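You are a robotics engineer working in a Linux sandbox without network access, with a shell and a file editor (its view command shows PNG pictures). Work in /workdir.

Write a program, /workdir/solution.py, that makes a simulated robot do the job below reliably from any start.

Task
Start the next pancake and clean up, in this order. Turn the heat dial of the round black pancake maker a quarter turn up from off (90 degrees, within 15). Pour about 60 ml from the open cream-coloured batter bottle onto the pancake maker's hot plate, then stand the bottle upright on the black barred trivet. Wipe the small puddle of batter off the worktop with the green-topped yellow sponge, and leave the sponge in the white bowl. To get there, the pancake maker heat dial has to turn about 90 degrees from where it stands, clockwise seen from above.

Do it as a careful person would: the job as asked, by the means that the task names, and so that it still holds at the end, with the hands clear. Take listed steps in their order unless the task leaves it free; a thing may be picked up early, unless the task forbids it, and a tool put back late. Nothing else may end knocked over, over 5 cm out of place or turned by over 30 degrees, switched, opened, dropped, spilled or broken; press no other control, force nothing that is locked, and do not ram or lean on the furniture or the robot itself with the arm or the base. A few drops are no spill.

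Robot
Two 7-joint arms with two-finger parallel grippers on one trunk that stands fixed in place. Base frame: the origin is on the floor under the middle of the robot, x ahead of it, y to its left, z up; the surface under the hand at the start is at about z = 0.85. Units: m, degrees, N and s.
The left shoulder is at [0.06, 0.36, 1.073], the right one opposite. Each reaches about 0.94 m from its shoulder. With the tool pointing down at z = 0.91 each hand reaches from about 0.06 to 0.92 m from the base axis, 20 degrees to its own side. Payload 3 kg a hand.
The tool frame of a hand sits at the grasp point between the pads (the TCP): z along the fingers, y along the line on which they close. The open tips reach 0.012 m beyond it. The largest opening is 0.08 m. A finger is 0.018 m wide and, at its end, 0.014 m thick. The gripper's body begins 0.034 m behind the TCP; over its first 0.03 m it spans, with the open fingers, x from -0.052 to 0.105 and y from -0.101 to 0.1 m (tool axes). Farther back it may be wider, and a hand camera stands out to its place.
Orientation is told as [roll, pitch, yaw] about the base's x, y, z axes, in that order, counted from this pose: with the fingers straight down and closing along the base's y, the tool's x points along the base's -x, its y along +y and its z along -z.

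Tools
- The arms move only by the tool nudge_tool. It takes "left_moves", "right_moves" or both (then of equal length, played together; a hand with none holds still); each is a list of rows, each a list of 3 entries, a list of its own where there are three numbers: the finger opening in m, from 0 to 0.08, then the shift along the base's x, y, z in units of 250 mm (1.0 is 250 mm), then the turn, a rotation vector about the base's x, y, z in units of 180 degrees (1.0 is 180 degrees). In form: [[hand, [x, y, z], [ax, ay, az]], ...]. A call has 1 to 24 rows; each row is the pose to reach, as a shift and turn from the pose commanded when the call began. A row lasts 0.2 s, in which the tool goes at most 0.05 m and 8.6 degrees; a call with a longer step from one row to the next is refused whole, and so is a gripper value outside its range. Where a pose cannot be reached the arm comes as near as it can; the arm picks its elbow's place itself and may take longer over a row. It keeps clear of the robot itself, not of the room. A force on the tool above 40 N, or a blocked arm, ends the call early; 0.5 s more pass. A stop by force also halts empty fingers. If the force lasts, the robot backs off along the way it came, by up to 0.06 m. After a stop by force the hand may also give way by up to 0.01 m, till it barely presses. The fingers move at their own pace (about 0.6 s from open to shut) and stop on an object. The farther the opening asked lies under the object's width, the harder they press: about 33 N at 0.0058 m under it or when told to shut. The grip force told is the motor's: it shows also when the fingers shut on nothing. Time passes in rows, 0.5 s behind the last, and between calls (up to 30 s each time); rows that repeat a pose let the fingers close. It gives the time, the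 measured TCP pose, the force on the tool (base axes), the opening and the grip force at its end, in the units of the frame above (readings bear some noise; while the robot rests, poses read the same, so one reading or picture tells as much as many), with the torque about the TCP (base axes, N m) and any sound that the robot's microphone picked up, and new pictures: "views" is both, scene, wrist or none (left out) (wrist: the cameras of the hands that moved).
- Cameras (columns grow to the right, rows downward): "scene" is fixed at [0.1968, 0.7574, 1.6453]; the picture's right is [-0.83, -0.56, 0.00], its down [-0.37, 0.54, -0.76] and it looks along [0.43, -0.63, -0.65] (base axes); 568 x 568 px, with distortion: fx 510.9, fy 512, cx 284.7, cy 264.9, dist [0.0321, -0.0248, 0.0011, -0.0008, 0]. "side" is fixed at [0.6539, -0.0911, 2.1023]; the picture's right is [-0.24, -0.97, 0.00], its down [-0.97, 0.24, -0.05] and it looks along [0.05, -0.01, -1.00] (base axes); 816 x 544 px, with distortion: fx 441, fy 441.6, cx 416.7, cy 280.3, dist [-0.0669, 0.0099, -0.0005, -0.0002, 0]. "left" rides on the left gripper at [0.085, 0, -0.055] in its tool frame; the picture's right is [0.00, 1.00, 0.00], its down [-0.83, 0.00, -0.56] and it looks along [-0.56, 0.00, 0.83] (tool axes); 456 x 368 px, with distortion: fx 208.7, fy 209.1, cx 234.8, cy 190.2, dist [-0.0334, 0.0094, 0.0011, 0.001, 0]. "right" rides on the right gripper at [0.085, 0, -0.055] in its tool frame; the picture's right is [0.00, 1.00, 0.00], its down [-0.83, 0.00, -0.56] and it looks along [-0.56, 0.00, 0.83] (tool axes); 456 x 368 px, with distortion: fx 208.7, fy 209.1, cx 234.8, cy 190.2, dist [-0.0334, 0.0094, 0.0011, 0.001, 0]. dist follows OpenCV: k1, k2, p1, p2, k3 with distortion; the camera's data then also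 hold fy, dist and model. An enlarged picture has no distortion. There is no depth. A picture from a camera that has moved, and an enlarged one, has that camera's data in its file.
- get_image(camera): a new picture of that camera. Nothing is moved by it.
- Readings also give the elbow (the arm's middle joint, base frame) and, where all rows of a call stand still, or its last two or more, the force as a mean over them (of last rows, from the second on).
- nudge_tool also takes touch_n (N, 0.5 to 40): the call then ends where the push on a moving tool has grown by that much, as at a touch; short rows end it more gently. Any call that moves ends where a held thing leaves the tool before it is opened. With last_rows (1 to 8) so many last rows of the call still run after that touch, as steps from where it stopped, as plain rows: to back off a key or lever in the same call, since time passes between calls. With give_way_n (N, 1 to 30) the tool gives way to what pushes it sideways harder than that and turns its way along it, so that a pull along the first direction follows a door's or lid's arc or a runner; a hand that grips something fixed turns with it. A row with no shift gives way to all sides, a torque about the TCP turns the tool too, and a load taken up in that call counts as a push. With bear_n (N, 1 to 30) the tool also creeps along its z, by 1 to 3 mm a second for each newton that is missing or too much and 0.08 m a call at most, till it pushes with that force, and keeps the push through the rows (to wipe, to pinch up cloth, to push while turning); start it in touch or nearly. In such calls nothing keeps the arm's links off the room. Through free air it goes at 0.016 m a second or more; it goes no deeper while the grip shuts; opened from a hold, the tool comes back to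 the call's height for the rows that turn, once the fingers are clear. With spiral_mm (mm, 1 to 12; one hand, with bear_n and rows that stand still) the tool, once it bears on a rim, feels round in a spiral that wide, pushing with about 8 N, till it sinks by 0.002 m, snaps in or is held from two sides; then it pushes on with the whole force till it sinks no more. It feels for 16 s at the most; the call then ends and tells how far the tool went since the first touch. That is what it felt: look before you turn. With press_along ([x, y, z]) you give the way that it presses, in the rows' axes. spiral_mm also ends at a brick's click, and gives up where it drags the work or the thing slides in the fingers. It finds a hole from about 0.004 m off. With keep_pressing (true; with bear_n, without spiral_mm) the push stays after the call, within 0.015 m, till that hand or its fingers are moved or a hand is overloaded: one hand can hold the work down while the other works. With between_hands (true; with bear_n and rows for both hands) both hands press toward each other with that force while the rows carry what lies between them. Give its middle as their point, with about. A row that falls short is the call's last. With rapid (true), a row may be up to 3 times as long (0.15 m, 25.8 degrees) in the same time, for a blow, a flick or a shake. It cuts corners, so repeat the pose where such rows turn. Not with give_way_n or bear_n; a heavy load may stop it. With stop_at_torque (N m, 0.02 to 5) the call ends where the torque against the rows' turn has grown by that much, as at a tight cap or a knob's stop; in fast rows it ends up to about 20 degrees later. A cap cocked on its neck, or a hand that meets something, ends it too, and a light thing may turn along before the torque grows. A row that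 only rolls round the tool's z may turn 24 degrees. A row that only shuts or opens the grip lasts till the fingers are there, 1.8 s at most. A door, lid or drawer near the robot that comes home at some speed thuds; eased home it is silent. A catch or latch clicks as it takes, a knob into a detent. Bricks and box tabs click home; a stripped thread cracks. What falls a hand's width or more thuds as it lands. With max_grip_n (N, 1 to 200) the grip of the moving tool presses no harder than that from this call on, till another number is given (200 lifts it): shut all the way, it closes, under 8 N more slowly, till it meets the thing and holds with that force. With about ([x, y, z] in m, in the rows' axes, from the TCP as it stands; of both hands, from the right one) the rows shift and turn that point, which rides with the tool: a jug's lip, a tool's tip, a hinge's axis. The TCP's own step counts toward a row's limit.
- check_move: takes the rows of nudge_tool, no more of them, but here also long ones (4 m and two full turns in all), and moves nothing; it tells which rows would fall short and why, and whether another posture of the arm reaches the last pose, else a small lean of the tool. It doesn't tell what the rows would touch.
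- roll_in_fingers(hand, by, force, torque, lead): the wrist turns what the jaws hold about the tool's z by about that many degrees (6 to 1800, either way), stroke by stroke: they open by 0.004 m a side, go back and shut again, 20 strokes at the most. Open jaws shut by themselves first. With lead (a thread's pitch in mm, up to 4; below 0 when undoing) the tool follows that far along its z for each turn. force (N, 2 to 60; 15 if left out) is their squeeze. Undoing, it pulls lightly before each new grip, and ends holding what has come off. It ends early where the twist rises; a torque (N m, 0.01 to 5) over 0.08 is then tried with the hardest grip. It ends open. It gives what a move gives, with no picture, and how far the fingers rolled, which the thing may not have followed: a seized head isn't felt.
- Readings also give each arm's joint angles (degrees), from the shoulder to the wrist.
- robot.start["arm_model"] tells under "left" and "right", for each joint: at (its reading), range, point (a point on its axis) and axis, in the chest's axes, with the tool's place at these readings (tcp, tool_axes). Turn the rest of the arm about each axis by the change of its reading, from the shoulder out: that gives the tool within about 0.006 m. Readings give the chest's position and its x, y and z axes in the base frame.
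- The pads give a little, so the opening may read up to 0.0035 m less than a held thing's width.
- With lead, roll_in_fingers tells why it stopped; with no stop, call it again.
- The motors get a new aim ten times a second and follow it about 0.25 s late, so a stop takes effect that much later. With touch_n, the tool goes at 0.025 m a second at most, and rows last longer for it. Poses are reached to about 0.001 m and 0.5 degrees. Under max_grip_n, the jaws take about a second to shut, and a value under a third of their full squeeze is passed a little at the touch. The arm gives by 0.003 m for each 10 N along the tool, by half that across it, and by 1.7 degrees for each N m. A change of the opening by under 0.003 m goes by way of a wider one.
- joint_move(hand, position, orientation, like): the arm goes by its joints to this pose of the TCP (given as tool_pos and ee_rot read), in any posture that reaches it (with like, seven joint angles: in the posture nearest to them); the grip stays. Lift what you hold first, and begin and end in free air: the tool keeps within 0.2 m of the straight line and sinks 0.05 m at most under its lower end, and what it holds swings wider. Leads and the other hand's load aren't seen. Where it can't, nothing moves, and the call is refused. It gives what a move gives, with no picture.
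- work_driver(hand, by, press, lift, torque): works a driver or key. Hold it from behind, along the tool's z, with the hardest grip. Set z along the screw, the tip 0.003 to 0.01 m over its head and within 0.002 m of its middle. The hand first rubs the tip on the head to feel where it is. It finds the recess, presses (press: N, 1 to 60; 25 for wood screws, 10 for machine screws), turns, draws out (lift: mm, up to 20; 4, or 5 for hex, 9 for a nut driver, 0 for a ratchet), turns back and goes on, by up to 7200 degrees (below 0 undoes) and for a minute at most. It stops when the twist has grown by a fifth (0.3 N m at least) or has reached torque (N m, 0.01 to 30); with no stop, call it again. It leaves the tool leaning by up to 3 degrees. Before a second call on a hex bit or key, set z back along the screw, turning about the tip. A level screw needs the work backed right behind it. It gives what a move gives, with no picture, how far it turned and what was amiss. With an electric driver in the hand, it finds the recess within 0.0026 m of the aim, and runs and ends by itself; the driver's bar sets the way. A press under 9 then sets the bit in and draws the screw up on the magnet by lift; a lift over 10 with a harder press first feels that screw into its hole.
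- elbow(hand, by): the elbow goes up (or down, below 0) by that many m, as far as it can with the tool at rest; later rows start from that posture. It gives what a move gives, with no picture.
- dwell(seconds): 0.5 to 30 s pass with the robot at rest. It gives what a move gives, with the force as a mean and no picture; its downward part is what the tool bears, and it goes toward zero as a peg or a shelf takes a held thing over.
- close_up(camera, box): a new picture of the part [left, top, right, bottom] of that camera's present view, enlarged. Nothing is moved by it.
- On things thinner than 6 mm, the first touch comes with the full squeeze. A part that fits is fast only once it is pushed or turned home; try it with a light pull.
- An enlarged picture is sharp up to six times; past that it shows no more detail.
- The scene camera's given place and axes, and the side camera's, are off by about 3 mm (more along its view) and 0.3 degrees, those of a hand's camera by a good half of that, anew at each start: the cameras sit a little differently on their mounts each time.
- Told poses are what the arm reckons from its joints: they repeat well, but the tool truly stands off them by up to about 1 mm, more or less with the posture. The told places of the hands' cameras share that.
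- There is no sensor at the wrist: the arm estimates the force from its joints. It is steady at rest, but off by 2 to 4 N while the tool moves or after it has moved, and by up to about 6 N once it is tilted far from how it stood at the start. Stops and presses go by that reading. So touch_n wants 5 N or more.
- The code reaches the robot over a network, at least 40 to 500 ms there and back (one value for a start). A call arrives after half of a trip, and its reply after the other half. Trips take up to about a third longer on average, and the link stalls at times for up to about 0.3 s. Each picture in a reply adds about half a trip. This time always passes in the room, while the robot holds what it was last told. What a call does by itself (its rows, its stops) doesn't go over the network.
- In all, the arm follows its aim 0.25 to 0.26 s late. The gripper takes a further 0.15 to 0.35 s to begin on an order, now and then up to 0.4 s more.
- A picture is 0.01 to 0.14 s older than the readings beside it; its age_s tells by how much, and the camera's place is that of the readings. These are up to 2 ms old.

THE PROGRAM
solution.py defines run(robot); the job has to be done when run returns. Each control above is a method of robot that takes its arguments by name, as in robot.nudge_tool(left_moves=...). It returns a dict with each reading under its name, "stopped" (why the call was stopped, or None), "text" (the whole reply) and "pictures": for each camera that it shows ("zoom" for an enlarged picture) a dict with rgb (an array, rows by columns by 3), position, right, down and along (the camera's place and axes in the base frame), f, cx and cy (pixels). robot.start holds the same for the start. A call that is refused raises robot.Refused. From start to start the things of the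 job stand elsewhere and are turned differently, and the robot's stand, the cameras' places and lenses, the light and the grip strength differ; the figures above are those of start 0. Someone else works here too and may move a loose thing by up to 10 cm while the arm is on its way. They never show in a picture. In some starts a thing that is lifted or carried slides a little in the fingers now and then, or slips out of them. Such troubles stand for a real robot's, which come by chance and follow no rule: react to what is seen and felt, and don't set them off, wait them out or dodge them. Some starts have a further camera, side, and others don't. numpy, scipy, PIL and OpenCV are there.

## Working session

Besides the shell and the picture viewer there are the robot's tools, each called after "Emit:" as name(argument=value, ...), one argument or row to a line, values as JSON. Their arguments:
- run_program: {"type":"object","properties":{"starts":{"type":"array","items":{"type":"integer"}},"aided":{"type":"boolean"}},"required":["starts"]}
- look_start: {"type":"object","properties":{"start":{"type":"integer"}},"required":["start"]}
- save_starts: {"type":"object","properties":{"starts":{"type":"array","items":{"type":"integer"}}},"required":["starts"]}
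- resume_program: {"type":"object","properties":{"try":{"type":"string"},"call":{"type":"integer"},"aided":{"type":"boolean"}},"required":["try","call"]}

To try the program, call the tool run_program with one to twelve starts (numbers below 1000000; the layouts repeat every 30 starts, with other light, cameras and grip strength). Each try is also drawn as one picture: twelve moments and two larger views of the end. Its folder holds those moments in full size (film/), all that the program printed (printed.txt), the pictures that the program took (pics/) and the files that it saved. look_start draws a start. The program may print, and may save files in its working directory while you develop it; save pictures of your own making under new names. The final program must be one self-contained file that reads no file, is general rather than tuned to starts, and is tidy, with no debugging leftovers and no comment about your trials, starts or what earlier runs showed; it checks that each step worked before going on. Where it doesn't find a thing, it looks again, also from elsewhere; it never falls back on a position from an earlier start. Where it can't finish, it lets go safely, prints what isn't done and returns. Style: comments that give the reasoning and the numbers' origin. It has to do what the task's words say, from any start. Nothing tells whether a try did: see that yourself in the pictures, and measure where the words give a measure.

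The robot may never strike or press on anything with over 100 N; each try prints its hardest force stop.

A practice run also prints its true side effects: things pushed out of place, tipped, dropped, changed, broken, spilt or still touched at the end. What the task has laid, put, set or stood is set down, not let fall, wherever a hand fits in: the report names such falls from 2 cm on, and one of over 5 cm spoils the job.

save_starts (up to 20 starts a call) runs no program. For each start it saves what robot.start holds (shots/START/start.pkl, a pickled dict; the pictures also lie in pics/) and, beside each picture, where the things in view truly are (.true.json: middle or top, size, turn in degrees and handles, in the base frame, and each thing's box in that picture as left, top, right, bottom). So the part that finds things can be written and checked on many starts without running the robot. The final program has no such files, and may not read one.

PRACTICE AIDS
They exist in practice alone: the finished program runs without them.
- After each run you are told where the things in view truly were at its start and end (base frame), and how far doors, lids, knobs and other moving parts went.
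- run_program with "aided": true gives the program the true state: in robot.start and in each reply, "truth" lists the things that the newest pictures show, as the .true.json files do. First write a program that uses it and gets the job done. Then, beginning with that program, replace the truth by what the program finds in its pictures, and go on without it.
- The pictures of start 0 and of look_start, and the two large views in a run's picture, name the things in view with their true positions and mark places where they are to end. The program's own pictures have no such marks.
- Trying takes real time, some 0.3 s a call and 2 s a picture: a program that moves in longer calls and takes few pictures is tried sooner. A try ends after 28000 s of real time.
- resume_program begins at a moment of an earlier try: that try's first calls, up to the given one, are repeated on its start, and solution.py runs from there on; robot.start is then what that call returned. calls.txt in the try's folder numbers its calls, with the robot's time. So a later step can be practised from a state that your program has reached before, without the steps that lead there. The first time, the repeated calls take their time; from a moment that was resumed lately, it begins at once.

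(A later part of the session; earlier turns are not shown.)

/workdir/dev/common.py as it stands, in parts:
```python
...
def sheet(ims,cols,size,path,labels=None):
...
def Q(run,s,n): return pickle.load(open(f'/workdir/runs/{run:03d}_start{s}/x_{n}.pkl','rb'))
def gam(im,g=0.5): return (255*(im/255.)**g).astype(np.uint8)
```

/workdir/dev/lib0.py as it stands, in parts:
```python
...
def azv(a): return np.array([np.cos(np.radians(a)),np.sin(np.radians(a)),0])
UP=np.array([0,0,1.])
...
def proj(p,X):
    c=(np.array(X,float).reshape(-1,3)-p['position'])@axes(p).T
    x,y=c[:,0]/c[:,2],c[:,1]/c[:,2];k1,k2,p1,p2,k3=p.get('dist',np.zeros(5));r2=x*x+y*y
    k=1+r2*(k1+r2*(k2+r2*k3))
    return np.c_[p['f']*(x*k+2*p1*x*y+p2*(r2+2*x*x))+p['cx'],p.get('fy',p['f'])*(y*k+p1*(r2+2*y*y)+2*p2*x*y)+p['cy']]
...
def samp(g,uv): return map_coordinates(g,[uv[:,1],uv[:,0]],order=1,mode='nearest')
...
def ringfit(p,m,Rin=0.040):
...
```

View /workdir/view/a.png

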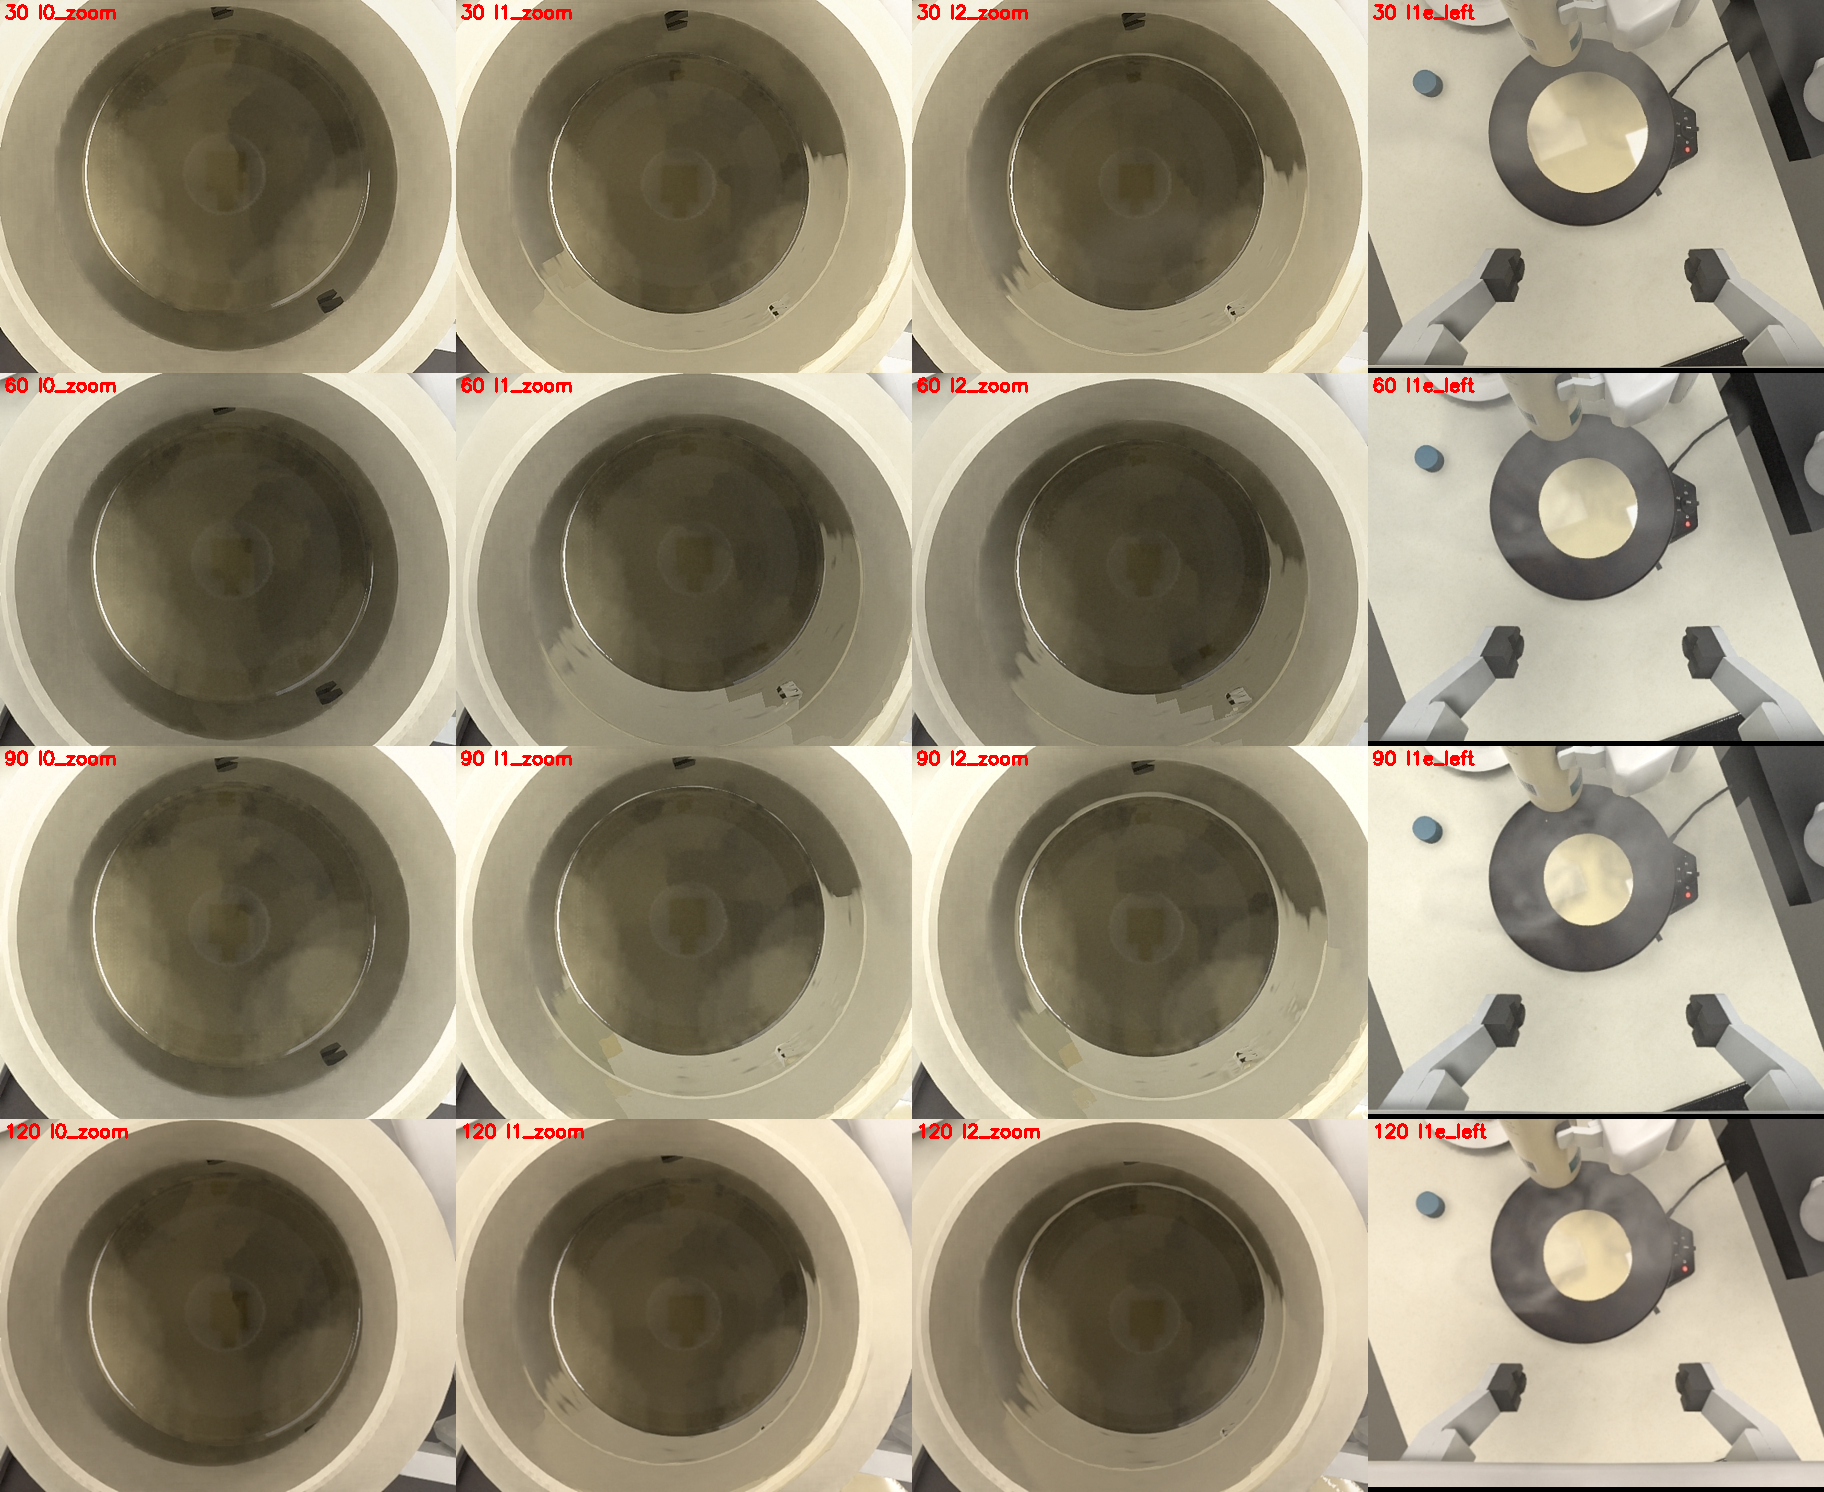

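View /workdir/view/b.png

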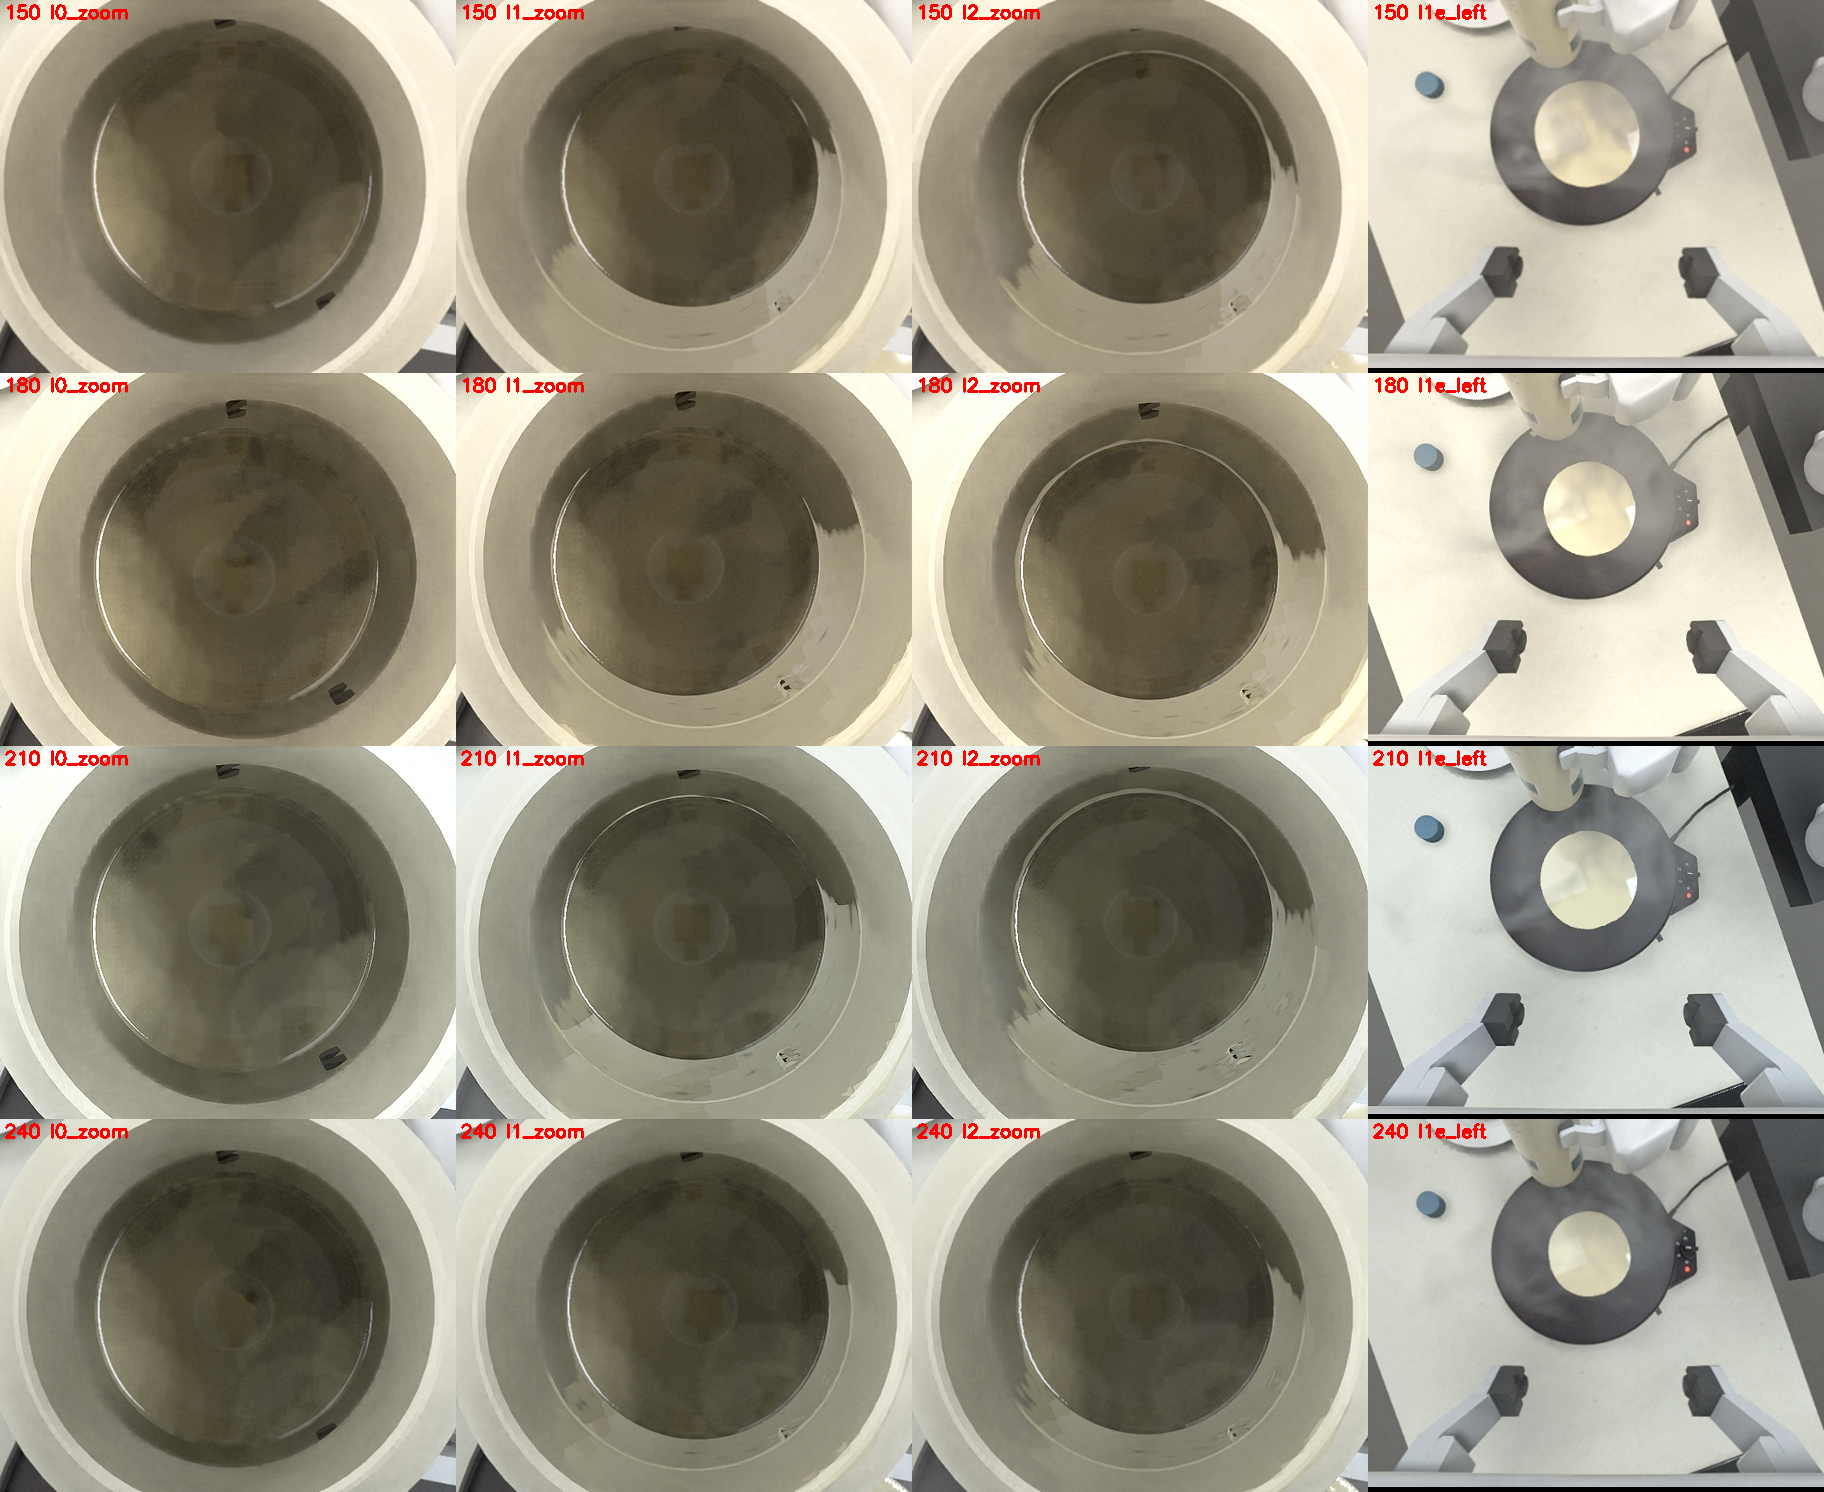

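```bash
cd /workdir/dev; cat > a2.py <<'E'
from common import *
import lib0
from lib0 import ringfit,samp,azv,UP
from scipy.ndimage import label
S=[30,60,90,120,150,180,210,240]
pc=np.array([0.659,0.295,0.916])+azv(-17)*0.023
def pool(p):
    g=np.arange(-0.15,0.1501,0.001);X,Y=np.meshgrid(g,g)
    uv=lib0.proj(p,np.c_[X.ravel()+pc[0],Y.ravel()+pc[1],np.full(X.size,0.917)]).astype(np.float32).reshape(*X.shape,2)
    im=cv2.remap(p['rgb'],uv,None,cv2.INTER_LINEAR)
    m=((im[...,0]>165)&(np.hypot(X,Y)<0.118)).astype(np.uint8)
    m=cv2.morphologyEx(m,cv2.MORPH_OPEN,cv2.getStructuringElement(cv2.MORPH_ELLIPSE,(33,33)))
    l,n=label(m);return (l==l[150,150]).sum()/100 if l[150,150] else 0
rows=[]
for s in S:
    out=[]
    for n in ['l0','l1','l2']:
        p=Q(11,s,n+'_zoom')
        m=np.array(p['position'])-UP*0.06
        x,y,sc,v=ringfit(p,m)
        out.append(v)
        # unroll at a fixed depth
        d=(y-p['position']);y=p['position']+d*(0.06+0.135)/-d[2]
        rr=np.arange(0.034,0.043,0.00015);aa=np.arange(0,360,0.25)
        X=(y+rr[:,None,None]*np.array([azv(a) for a in aa])[None]).reshape(-1,3)
        uv=lib0.proj(p,X).astype(np.float32).reshape(len(rr),len(aa),2)
        im=cv2.remap(p['rgb'],uv,None,cv2.INTER_CUBIC);im[0]=255,0,0
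        rows.append(im)
        print(s,n,np.round(p['position'],4),x.round(4),round(sc,3),round(v,1))
    print(s,'dV',out[0]-out[1],out[0]-out[2],'areas',pool(Q(11,s,'l1e_left')),pool(Q(11,s,'l2e_left')))
cv2.imwrite('/workdir/view/a.png',gam(np.vstack(rows),0.7)[...,::-1])
E
python a2.py; cd ../runs; for s in 30 60 90 120 150 180 210 240; do echo $s; grep '^#' 011_start$s/printed.txt | tail -8; done
```

```text
30 l0 [0.673  0.1526 1.2164] [0.6733 0.1535 1.1591] 0.109 399.4
30 l1 [0.6734 0.1534 1.2171] [0.6732 0.153  1.1599] 0.058 319.9
30 l2 [0.6733 0.153  1.2168] [0.6734 0.1533 1.1597] 0.153 286.0
30 dV 79.48431443429052 113.47968813868255 areas 234.77 274.73
60 l0 [0.6726 0.1516 1.2172] [0.6731 0.1537 1.1578] 0.122 398.6
60 l1 [0.6728 0.1517 1.217 ] [0.6737 0.1551 1.1578] 0.069 339.2
60 l2 [0.6728 0.1518 1.2179] [0.6739 0.1548 1.1581] 0.106 307.4
60 dV 59.40445670108596 91.17726693402608 areas 176.17 189.64
90 l0 [0.6731 0.1511 1.216 ] [0.672  0.152  1.1588] 0.105 393.3
90 l1 [0.6724 0.1507 1.2162] [0.6718 0.152  1.1589] 0.125 357.5
90 l2 [0.673  0.1513 1.2165] [0.6715 0.1525 1.1591] 0.174 329.1
90 dV 35.747100487968964 64.20551868407125 areas 168.57 167.99
120 l0 [0.673  0.1535 1.2172] [0.6758 0.1528 1.151 ] 0.094 396.5
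120 l1 [0.6729 0.1531 1.2169] [0.6754 0.1525 1.1516] 0.053 219.3
120 l2 [0.673  0.1533 1.2167] [0.6751 0.1533 1.1512] 0.163 319.7
120 dV 177.22205268895618 76.8183851080775 areas 166.03 162.32
150 l0 [0.6725 0.1521 1.2162] [0.6744 0.1525 1.155 ] 0.109 396.2
150 l1 [0.6722 0.1519 1.2165] [0.6741 0.1533 1.1551] 0.054 230.6
150 l2 [0.6722 0.152  1.2164] [0.6745 0.1536 1.1553] 0.164 309.3
150 dV 165.58320217495267 86.86172635855462 areas 201.48 229.32
180 l0 [0.6745 0.1561 1.2183] [0.6726 0.1562 1.1604] 0.128 391.5
180 l1 [0.6743 0.1558 1.2184] [0.6723 0.1558 1.1595] 0.068 346.8
180 l2 [0.6743 0.1563 1.2183] [0.6728 0.1564 1.1598] 0.146 312.2
180 dV 44.73517701476527 79.34359408414093 areas 178.21 180.5
210 l0 [0.6729 0.1513 1.2163] [0.672  0.1526 1.1586] 0.12 394.5
210 l1 [0.6723 0.1512 1.2183] [0.6724 0.1527 1.1591] 0.127 344.5
210 l2 [0.6728 0.1509 1.217 ] [0.6728 0.1531 1.1594] 0.154 305.5
210 dV 49.96536864981516 89.0211152448054 areas 177.1 182.3
240 l0 [0.6716 0.1534 1.2178] [0.672  0.1531 1.1545] 0.119 395.3
240 l1 [0.6711 0.1532 1.2177] [0.6721 0.1536 1.1549] 0.061 370.3
240 l2 [0.6716 0.1528 1.2178] [0.672  0.1537 1.1552] 0.059 238.4
240 dV 24.943311858126094 156.91815457068745 areas 118.48 145.49
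30
# 64.7 90.5 tilt 90.4 area 18.64
# 66.0 91.0 tilt 90.7 area 19.19
# 67.5 91.5 tilt 91.6 area 56.82
# 68.9 92.0 tilt 92.0 area 121.35
# 70.3 92.5 tilt 92.7 area 140.0
# area 267.38
# 86.6 second 92.95677827818241 tilt 92.7
# area 303.55
60
# 66.9 90.0 tilt 89.9 area 22.45
# 68.5 90.5 tilt 90.5 area 22.89
# 70.0 91.0 tilt 90.8 area 24.41
# 71.6 91.5 tilt 91.5 area 65.24
# 73.2 92.0 tilt 92.0 area 138.16
# area 193.76
# 90.0 second 92.60788693293854 tilt 92.5
# area 201.23
90
# 55.1 90.0 tilt 90.1 area 19.04
# 56.0 90.5 tilt 90.5 area 18.31
# 57.0 91.0 tilt 91.1 area 20.88
# 58.0 91.5 tilt 91.7 area 37.34
# 58.9 92.0 tilt 92.2 area 108.44
# area 172.1
# 73.5 second 92.0926652041723 tilt 92.1
# area 172.03
120
# 52.8 90.5 tilt 90.6 area 27.45
# 53.7 91.0 tilt 90.9 area 28.27
# 54.5 91.5 tilt 91.2 area 27.13
# 55.4 92.0 tilt 92.0 area 37.14
# 56.2 92.5 tilt 92.4 area 122.47
# area 168.88
# 70.0 second 92.42605072248861 tilt 92.4
# area 167.22
150
# 60.1 90.5 tilt 90.6 area 26.89
# 61.3 91.0 tilt 90.9 area 28.92
# 62.5 91.5 tilt 91.7 area 72.77
# 63.6 92.0 tilt 92.1 area 139.14
# 64.8 92.5 tilt 92.5 area 199.87
# area 227.83
# 79.9 second 92.90459774238225 tilt 92.6
# area 244.14
180
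# 55.8 90.0 tilt 89.7 area 27.37
# 56.8 90.5 tilt 90.6 area 29.27
# 57.8 91.0 tilt 90.9 area 30.51
# 58.8 91.5 tilt 91.6 area 62.28
# 59.8 92.0 tilt 92.0 area 135.89
# area 187.59
# 74.3 second 91.98708172542146 tilt 91.7
# area 190.45
210
# 52.5 90.5 tilt 90.2 area 20.7
# 53.3 91.0 tilt 91.0 area 21.06
# 54.2 91.5 tilt 91.7 area 28.66
# 55.0 92.0 tilt 92.1 area 97.58
# 55.8 92.5 tilt 92.6 area 148.52
# area 191.1
# 70.4 second 92.25141493779672 tilt 92.3
# area 193.66
240
# 66.5 89.5 tilt 89.4 area 25.17
# 68.2 90.0 tilt 90.0 area 26.02
# 69.9 90.5 tilt 90.6 area 29.1
# 71.6 91.0 tilt 90.9 area 25.53
# 73.3 91.5 tilt 91.6 area 72.19
# area 141.49
# 90.6 second 91.4743798459348 tilt 91.4
# area 147.13
```

View /workdir/view/a.png

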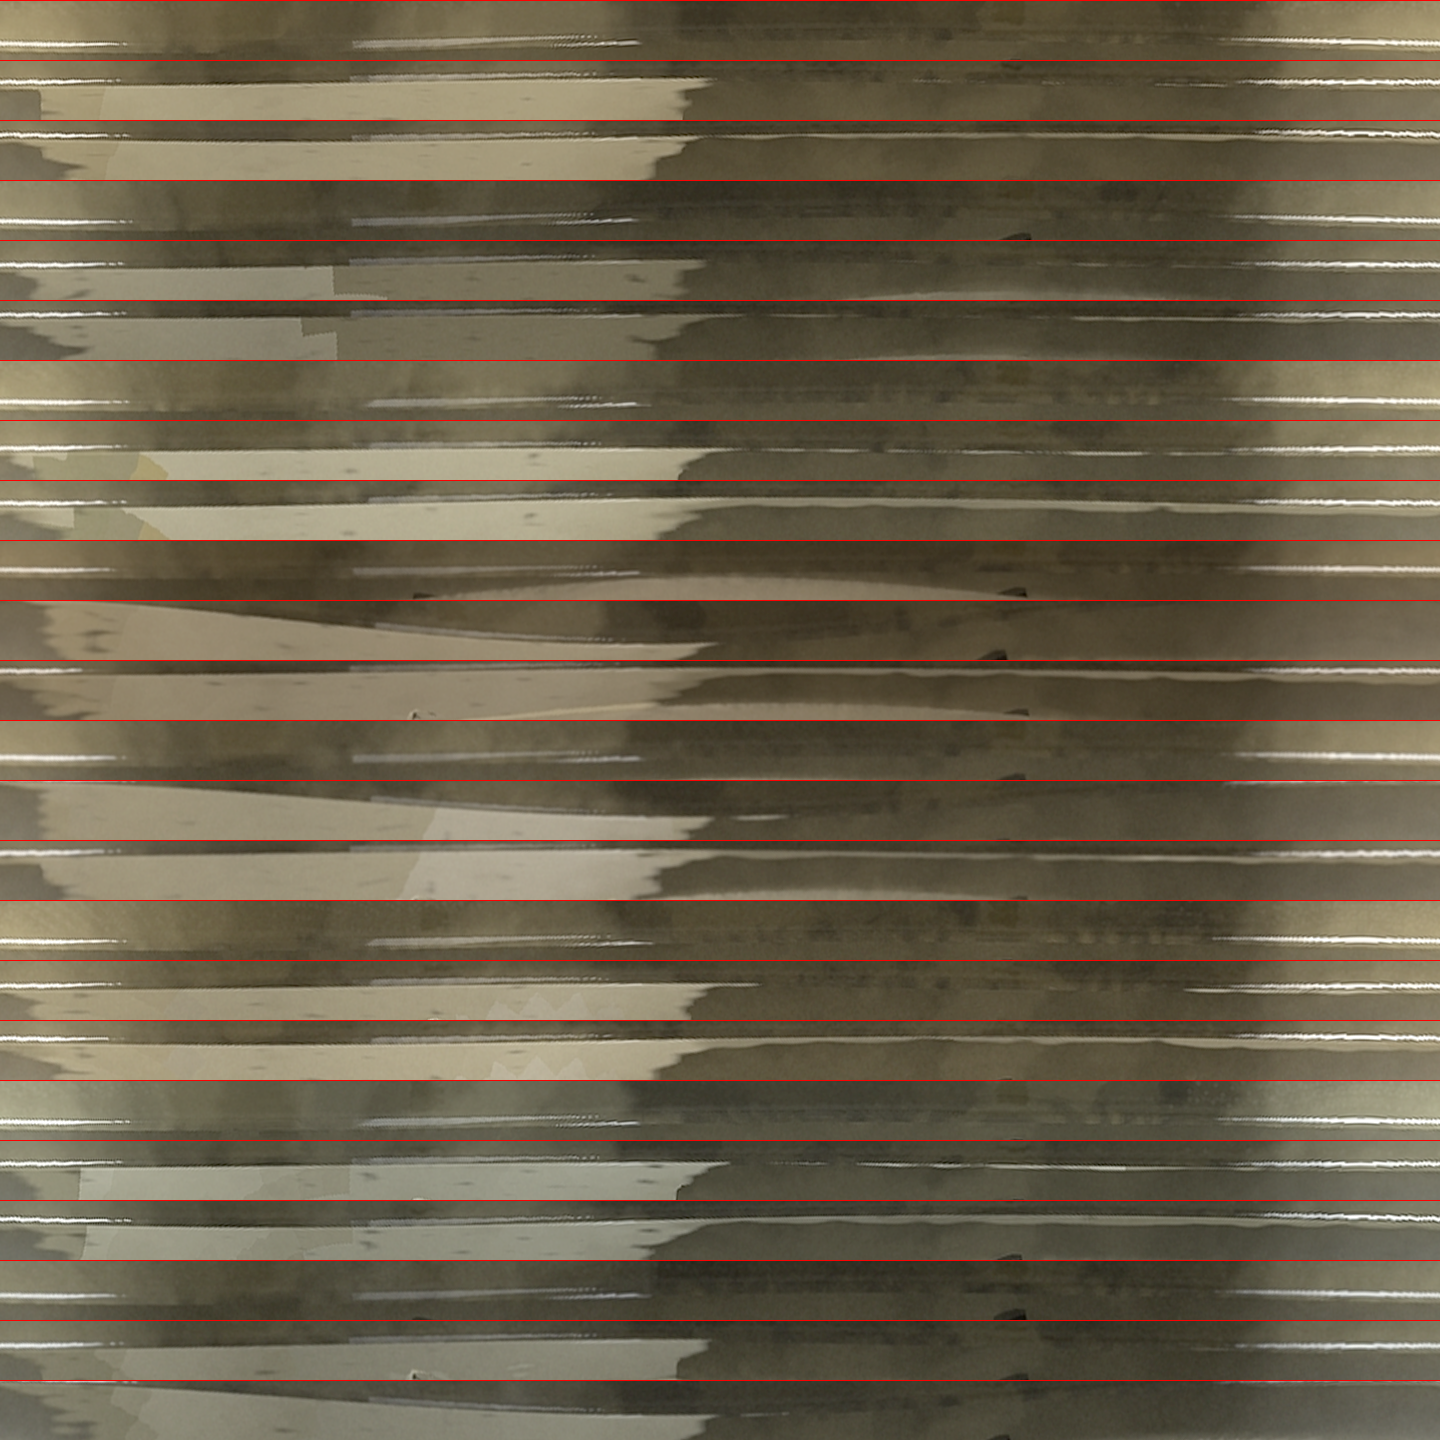

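```bash
cd /workdir/dev; cat > a3.py <<'E'
from common import *
import lib0
from lib0 import samp,azv,UP,gaussian_filter,minimize
S=[30,60,90,120,150,180,210,240]
def spec(p):
    im=p['rgb'].astype(np.float32)
    h,w=im.shape[:2];c=np.median(im[h//2-80:h//2+80,w//2-80:w//2+80].reshape(-1,3),0)
    lin=(im/255)**2.2;cl=(c/255)**2.2
    b=lin[...,2]/cl[2]
    b=np.log(cv2.GaussianBlur(b,(0,0),0.8)+0.1)
    th=cv2.morphologyEx(b,cv2.MORPH_TOPHAT,cv2.getStructuringElement(cv2.MORPH_ELLIPSE,(9,9)))
    ch=cv2.GaussianBlur(np.log(lin[...,2]+0.003)-np.log(lin[...,0]+0.003),(0,0),0.8)
    tc=cv2.morphologyEx(ch,cv2.MORPH_TOPHAT,cv2.getStructuringElement(cv2.MORPH_ELLIPSE,(13,13)))
    return th,tc
ims=[]
for s in [30,120,210,240]:
    for n in ['l0','l1','l2']:
        th,tc=spec(Q(11,s,n+'_zoom'))
        ims.append(np.clip(np.dstack([th*250,tc*400,tc*400]),0,255).astype(np.uint8))
sheet(ims,3,(456,373),'/workdir/view/a.png')
E
python a3.py
```

```text
(no output)
```

View /workdir/view/a.png

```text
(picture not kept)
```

```bash
cd /workdir/dev; cat > a4.py <<'E'
from common import *
import lib0
from lib0 import samp,azv,UP,gaussian_filter,minimize
from scipy.ndimage import gaussian_filter1d
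S=[30,60,90,120,150,180,210,240]
AA=np.arange(0,360,2.);C=np.array([azv(a) for a in AA])
def unroll(p,y,rr,g):
    X=(y+rr[:,None,None]*C[None]).reshape(-1,3)
    return samp(g,lib0.proj(p,X)).reshape(len(rr),-1)
def fit(p):
    g=np.log(gaussian_filter(p['rgb'].astype(float).mean(2),1.0)+10)
    m=np.array(p['position'])-UP*0.06
    def mouth(x):
        a=samp(g,lib0.proj(p,x+C*0.0193));b=samp(g,lib0.proj(p,x+C*0.0187));return -(a-b).mean()
    c=[m+[a,b,h] for a in np.arange(-.004,.0041,.0005) for b in np.arange(-.004,.0041,.0005) for h in np.arange(-.008,.0041,.002)]
    x=min(c,key=mouth);x=minimize(mouth,x,method='Nelder-Mead',options=dict(initial_simplex=np.r_[[x],x+np.eye(3)*0.0004],xatol=1e-5)).x
    g=np.log(gaussian_filter(p['rgb'][...,2].astype(float),0.8)+10)
    # inner flank: dark batter inside, bright outside
    def ring(y):
        a,b=[samp(g,lib0.proj(p,y+C*(0.04+d))) for d in(-0.0006,0.0006)]
        return -np.clip(b-a,-0.05,0.4).mean()
    c=[x+[a,b,-h] for a in np.arange(-.004,.0041,.001) for b in np.arange(-.004,.0041,.001) for h in np.arange(.125,.175,.003)]
    y=min(c,key=ring);o=minimize(ring,y,method='Nelder-Mead',options=dict(initial_simplex=np.r_[[y],y+np.eye(3)*0.0005],xatol=1e-5))
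    return x,o.x,-o.fun
if __name__=='__main__':
  rows=[]
  for s in S:
    out=[]
    for n in ['l0','l1','l2']:
        p=Q(11,s,n+'_zoom')
        x,y,sc=fit(p)
        out.append(y[2])
        rr=np.arange(0.038,0.043,0.00008);aa=np.arange(0,360,0.25)
        X=(y+rr[:,None,None]*np.array([azv(a) for a in aa])[None]).reshape(-1,3)
        uv=lib0.proj(p,X).astype(np.float32).reshape(len(rr),len(aa),2)
        im=cv2.remap(p['rgb'],uv,None,cv2.INTER_CUBIC);im[0]=255,0,0;im[25,::20]=0,255,0
        rows.append(im)
        print(s,n,x.round(4),(y-x).round(4),round(sc,3))
    print(s,'dV',np.round((out[0]-np.array(out[1:]))*5281,1))
  cv2.imwrite('/workdir/view/a.png',gam(np.vstack(rows),0.7)[...,::-1])
E
python a4.py
```

```text
30 l0 [0.6751 0.1513 1.1504] [-0.003   0.0012 -0.1311] 0.197
30 l1 [0.6732 0.1531 1.1599] [-0.0006  0.0002 -0.1543] 0.26
30 l2 [0.6734 0.1532 1.1597] [-1.000e-03 -1.000e-04 -1.612e-01] 0.318
30 dV [ 73.1 110. ]
60 l0 [0.6732 0.1537 1.1579] [-0.0009 -0.0003 -0.1397] 0.21
60 l1 [0.6737 0.1551 1.1578] [-0.0008 -0.0009 -0.1497] 0.254
60 l2 [0.674  0.1548 1.1581] [-0.0009 -0.0008 -0.1589] 0.286
60 dV [ 52.8 100. ]
90 l0 [0.6747 0.1514 1.1502] [-0.0042 -0.0003 -0.1313] 0.195
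90 l1 [0.6717 0.152  1.1589] [-8.00e-04  1.00e-04 -1.48e-01] 0.351
90 l2 [0.6716 0.1524 1.1588] [-0.0012  0.0003 -0.1526] 0.38
90 dV [41.7 67.1]
120 l0 [0.6758 0.1528 1.151 ] [-0.0017 -0.0018 -0.1387] 0.227
120 l1 [0.6754 0.1525 1.1517] [-0.0006 -0.0042 -0.1306] 0.224
120 l2 [0.6751 0.1533 1.1512] [-0.0011 -0.0013 -0.1547] 0.373
120 dV [-46.2  83.5]
150 l0 [0.6744 0.1525 1.155 ] [-0.0039  0.0009 -0.1296] 0.205
150 l1 [0.6741 0.1533 1.1551] [-1.300e-03 -1.000e-04 -1.526e-01] 0.296
150 l2 [0.6745 0.1536 1.1553] [-0.0017 -0.0002 -0.1574] 0.386
150 dV [121.3 145.1]
180 l0 [0.6726 0.1562 1.1604] [ 0.0004 -0.0006 -0.1432] 0.19
180 l1 [0.6723 0.1558 1.1595] [ 0.0002 -0.0003 -0.1483] 0.262
180 l2 [0.6728 0.1564 1.1598] [-0.0004 -0.0009 -0.1538] 0.366
180 dV [31.8 59.4]
210 l0 [0.672  0.1526 1.1588] [-0.0005 -0.0007 -0.1407] 0.196
210 l1 [0.6724 0.1527 1.1591] [-0.0009 -0.     -0.1503] 0.327
210 l2 [0.6728 0.1531 1.1594] [-0.0014 -0.002  -0.1565] 0.319
210 dV [49.3 80.6]
240 l0 [0.672  0.1532 1.1545] [-0.0035  0.0017 -0.1247] 0.201
240 l1 [0.6721 0.1535 1.1549] [-0.0008 -0.     -0.1457] 0.274
240 l2 [0.672  0.1537 1.1552] [-3.00e-04  1.00e-04 -1.52e-01] 0.258
240 dV [108.2 140.2]
```

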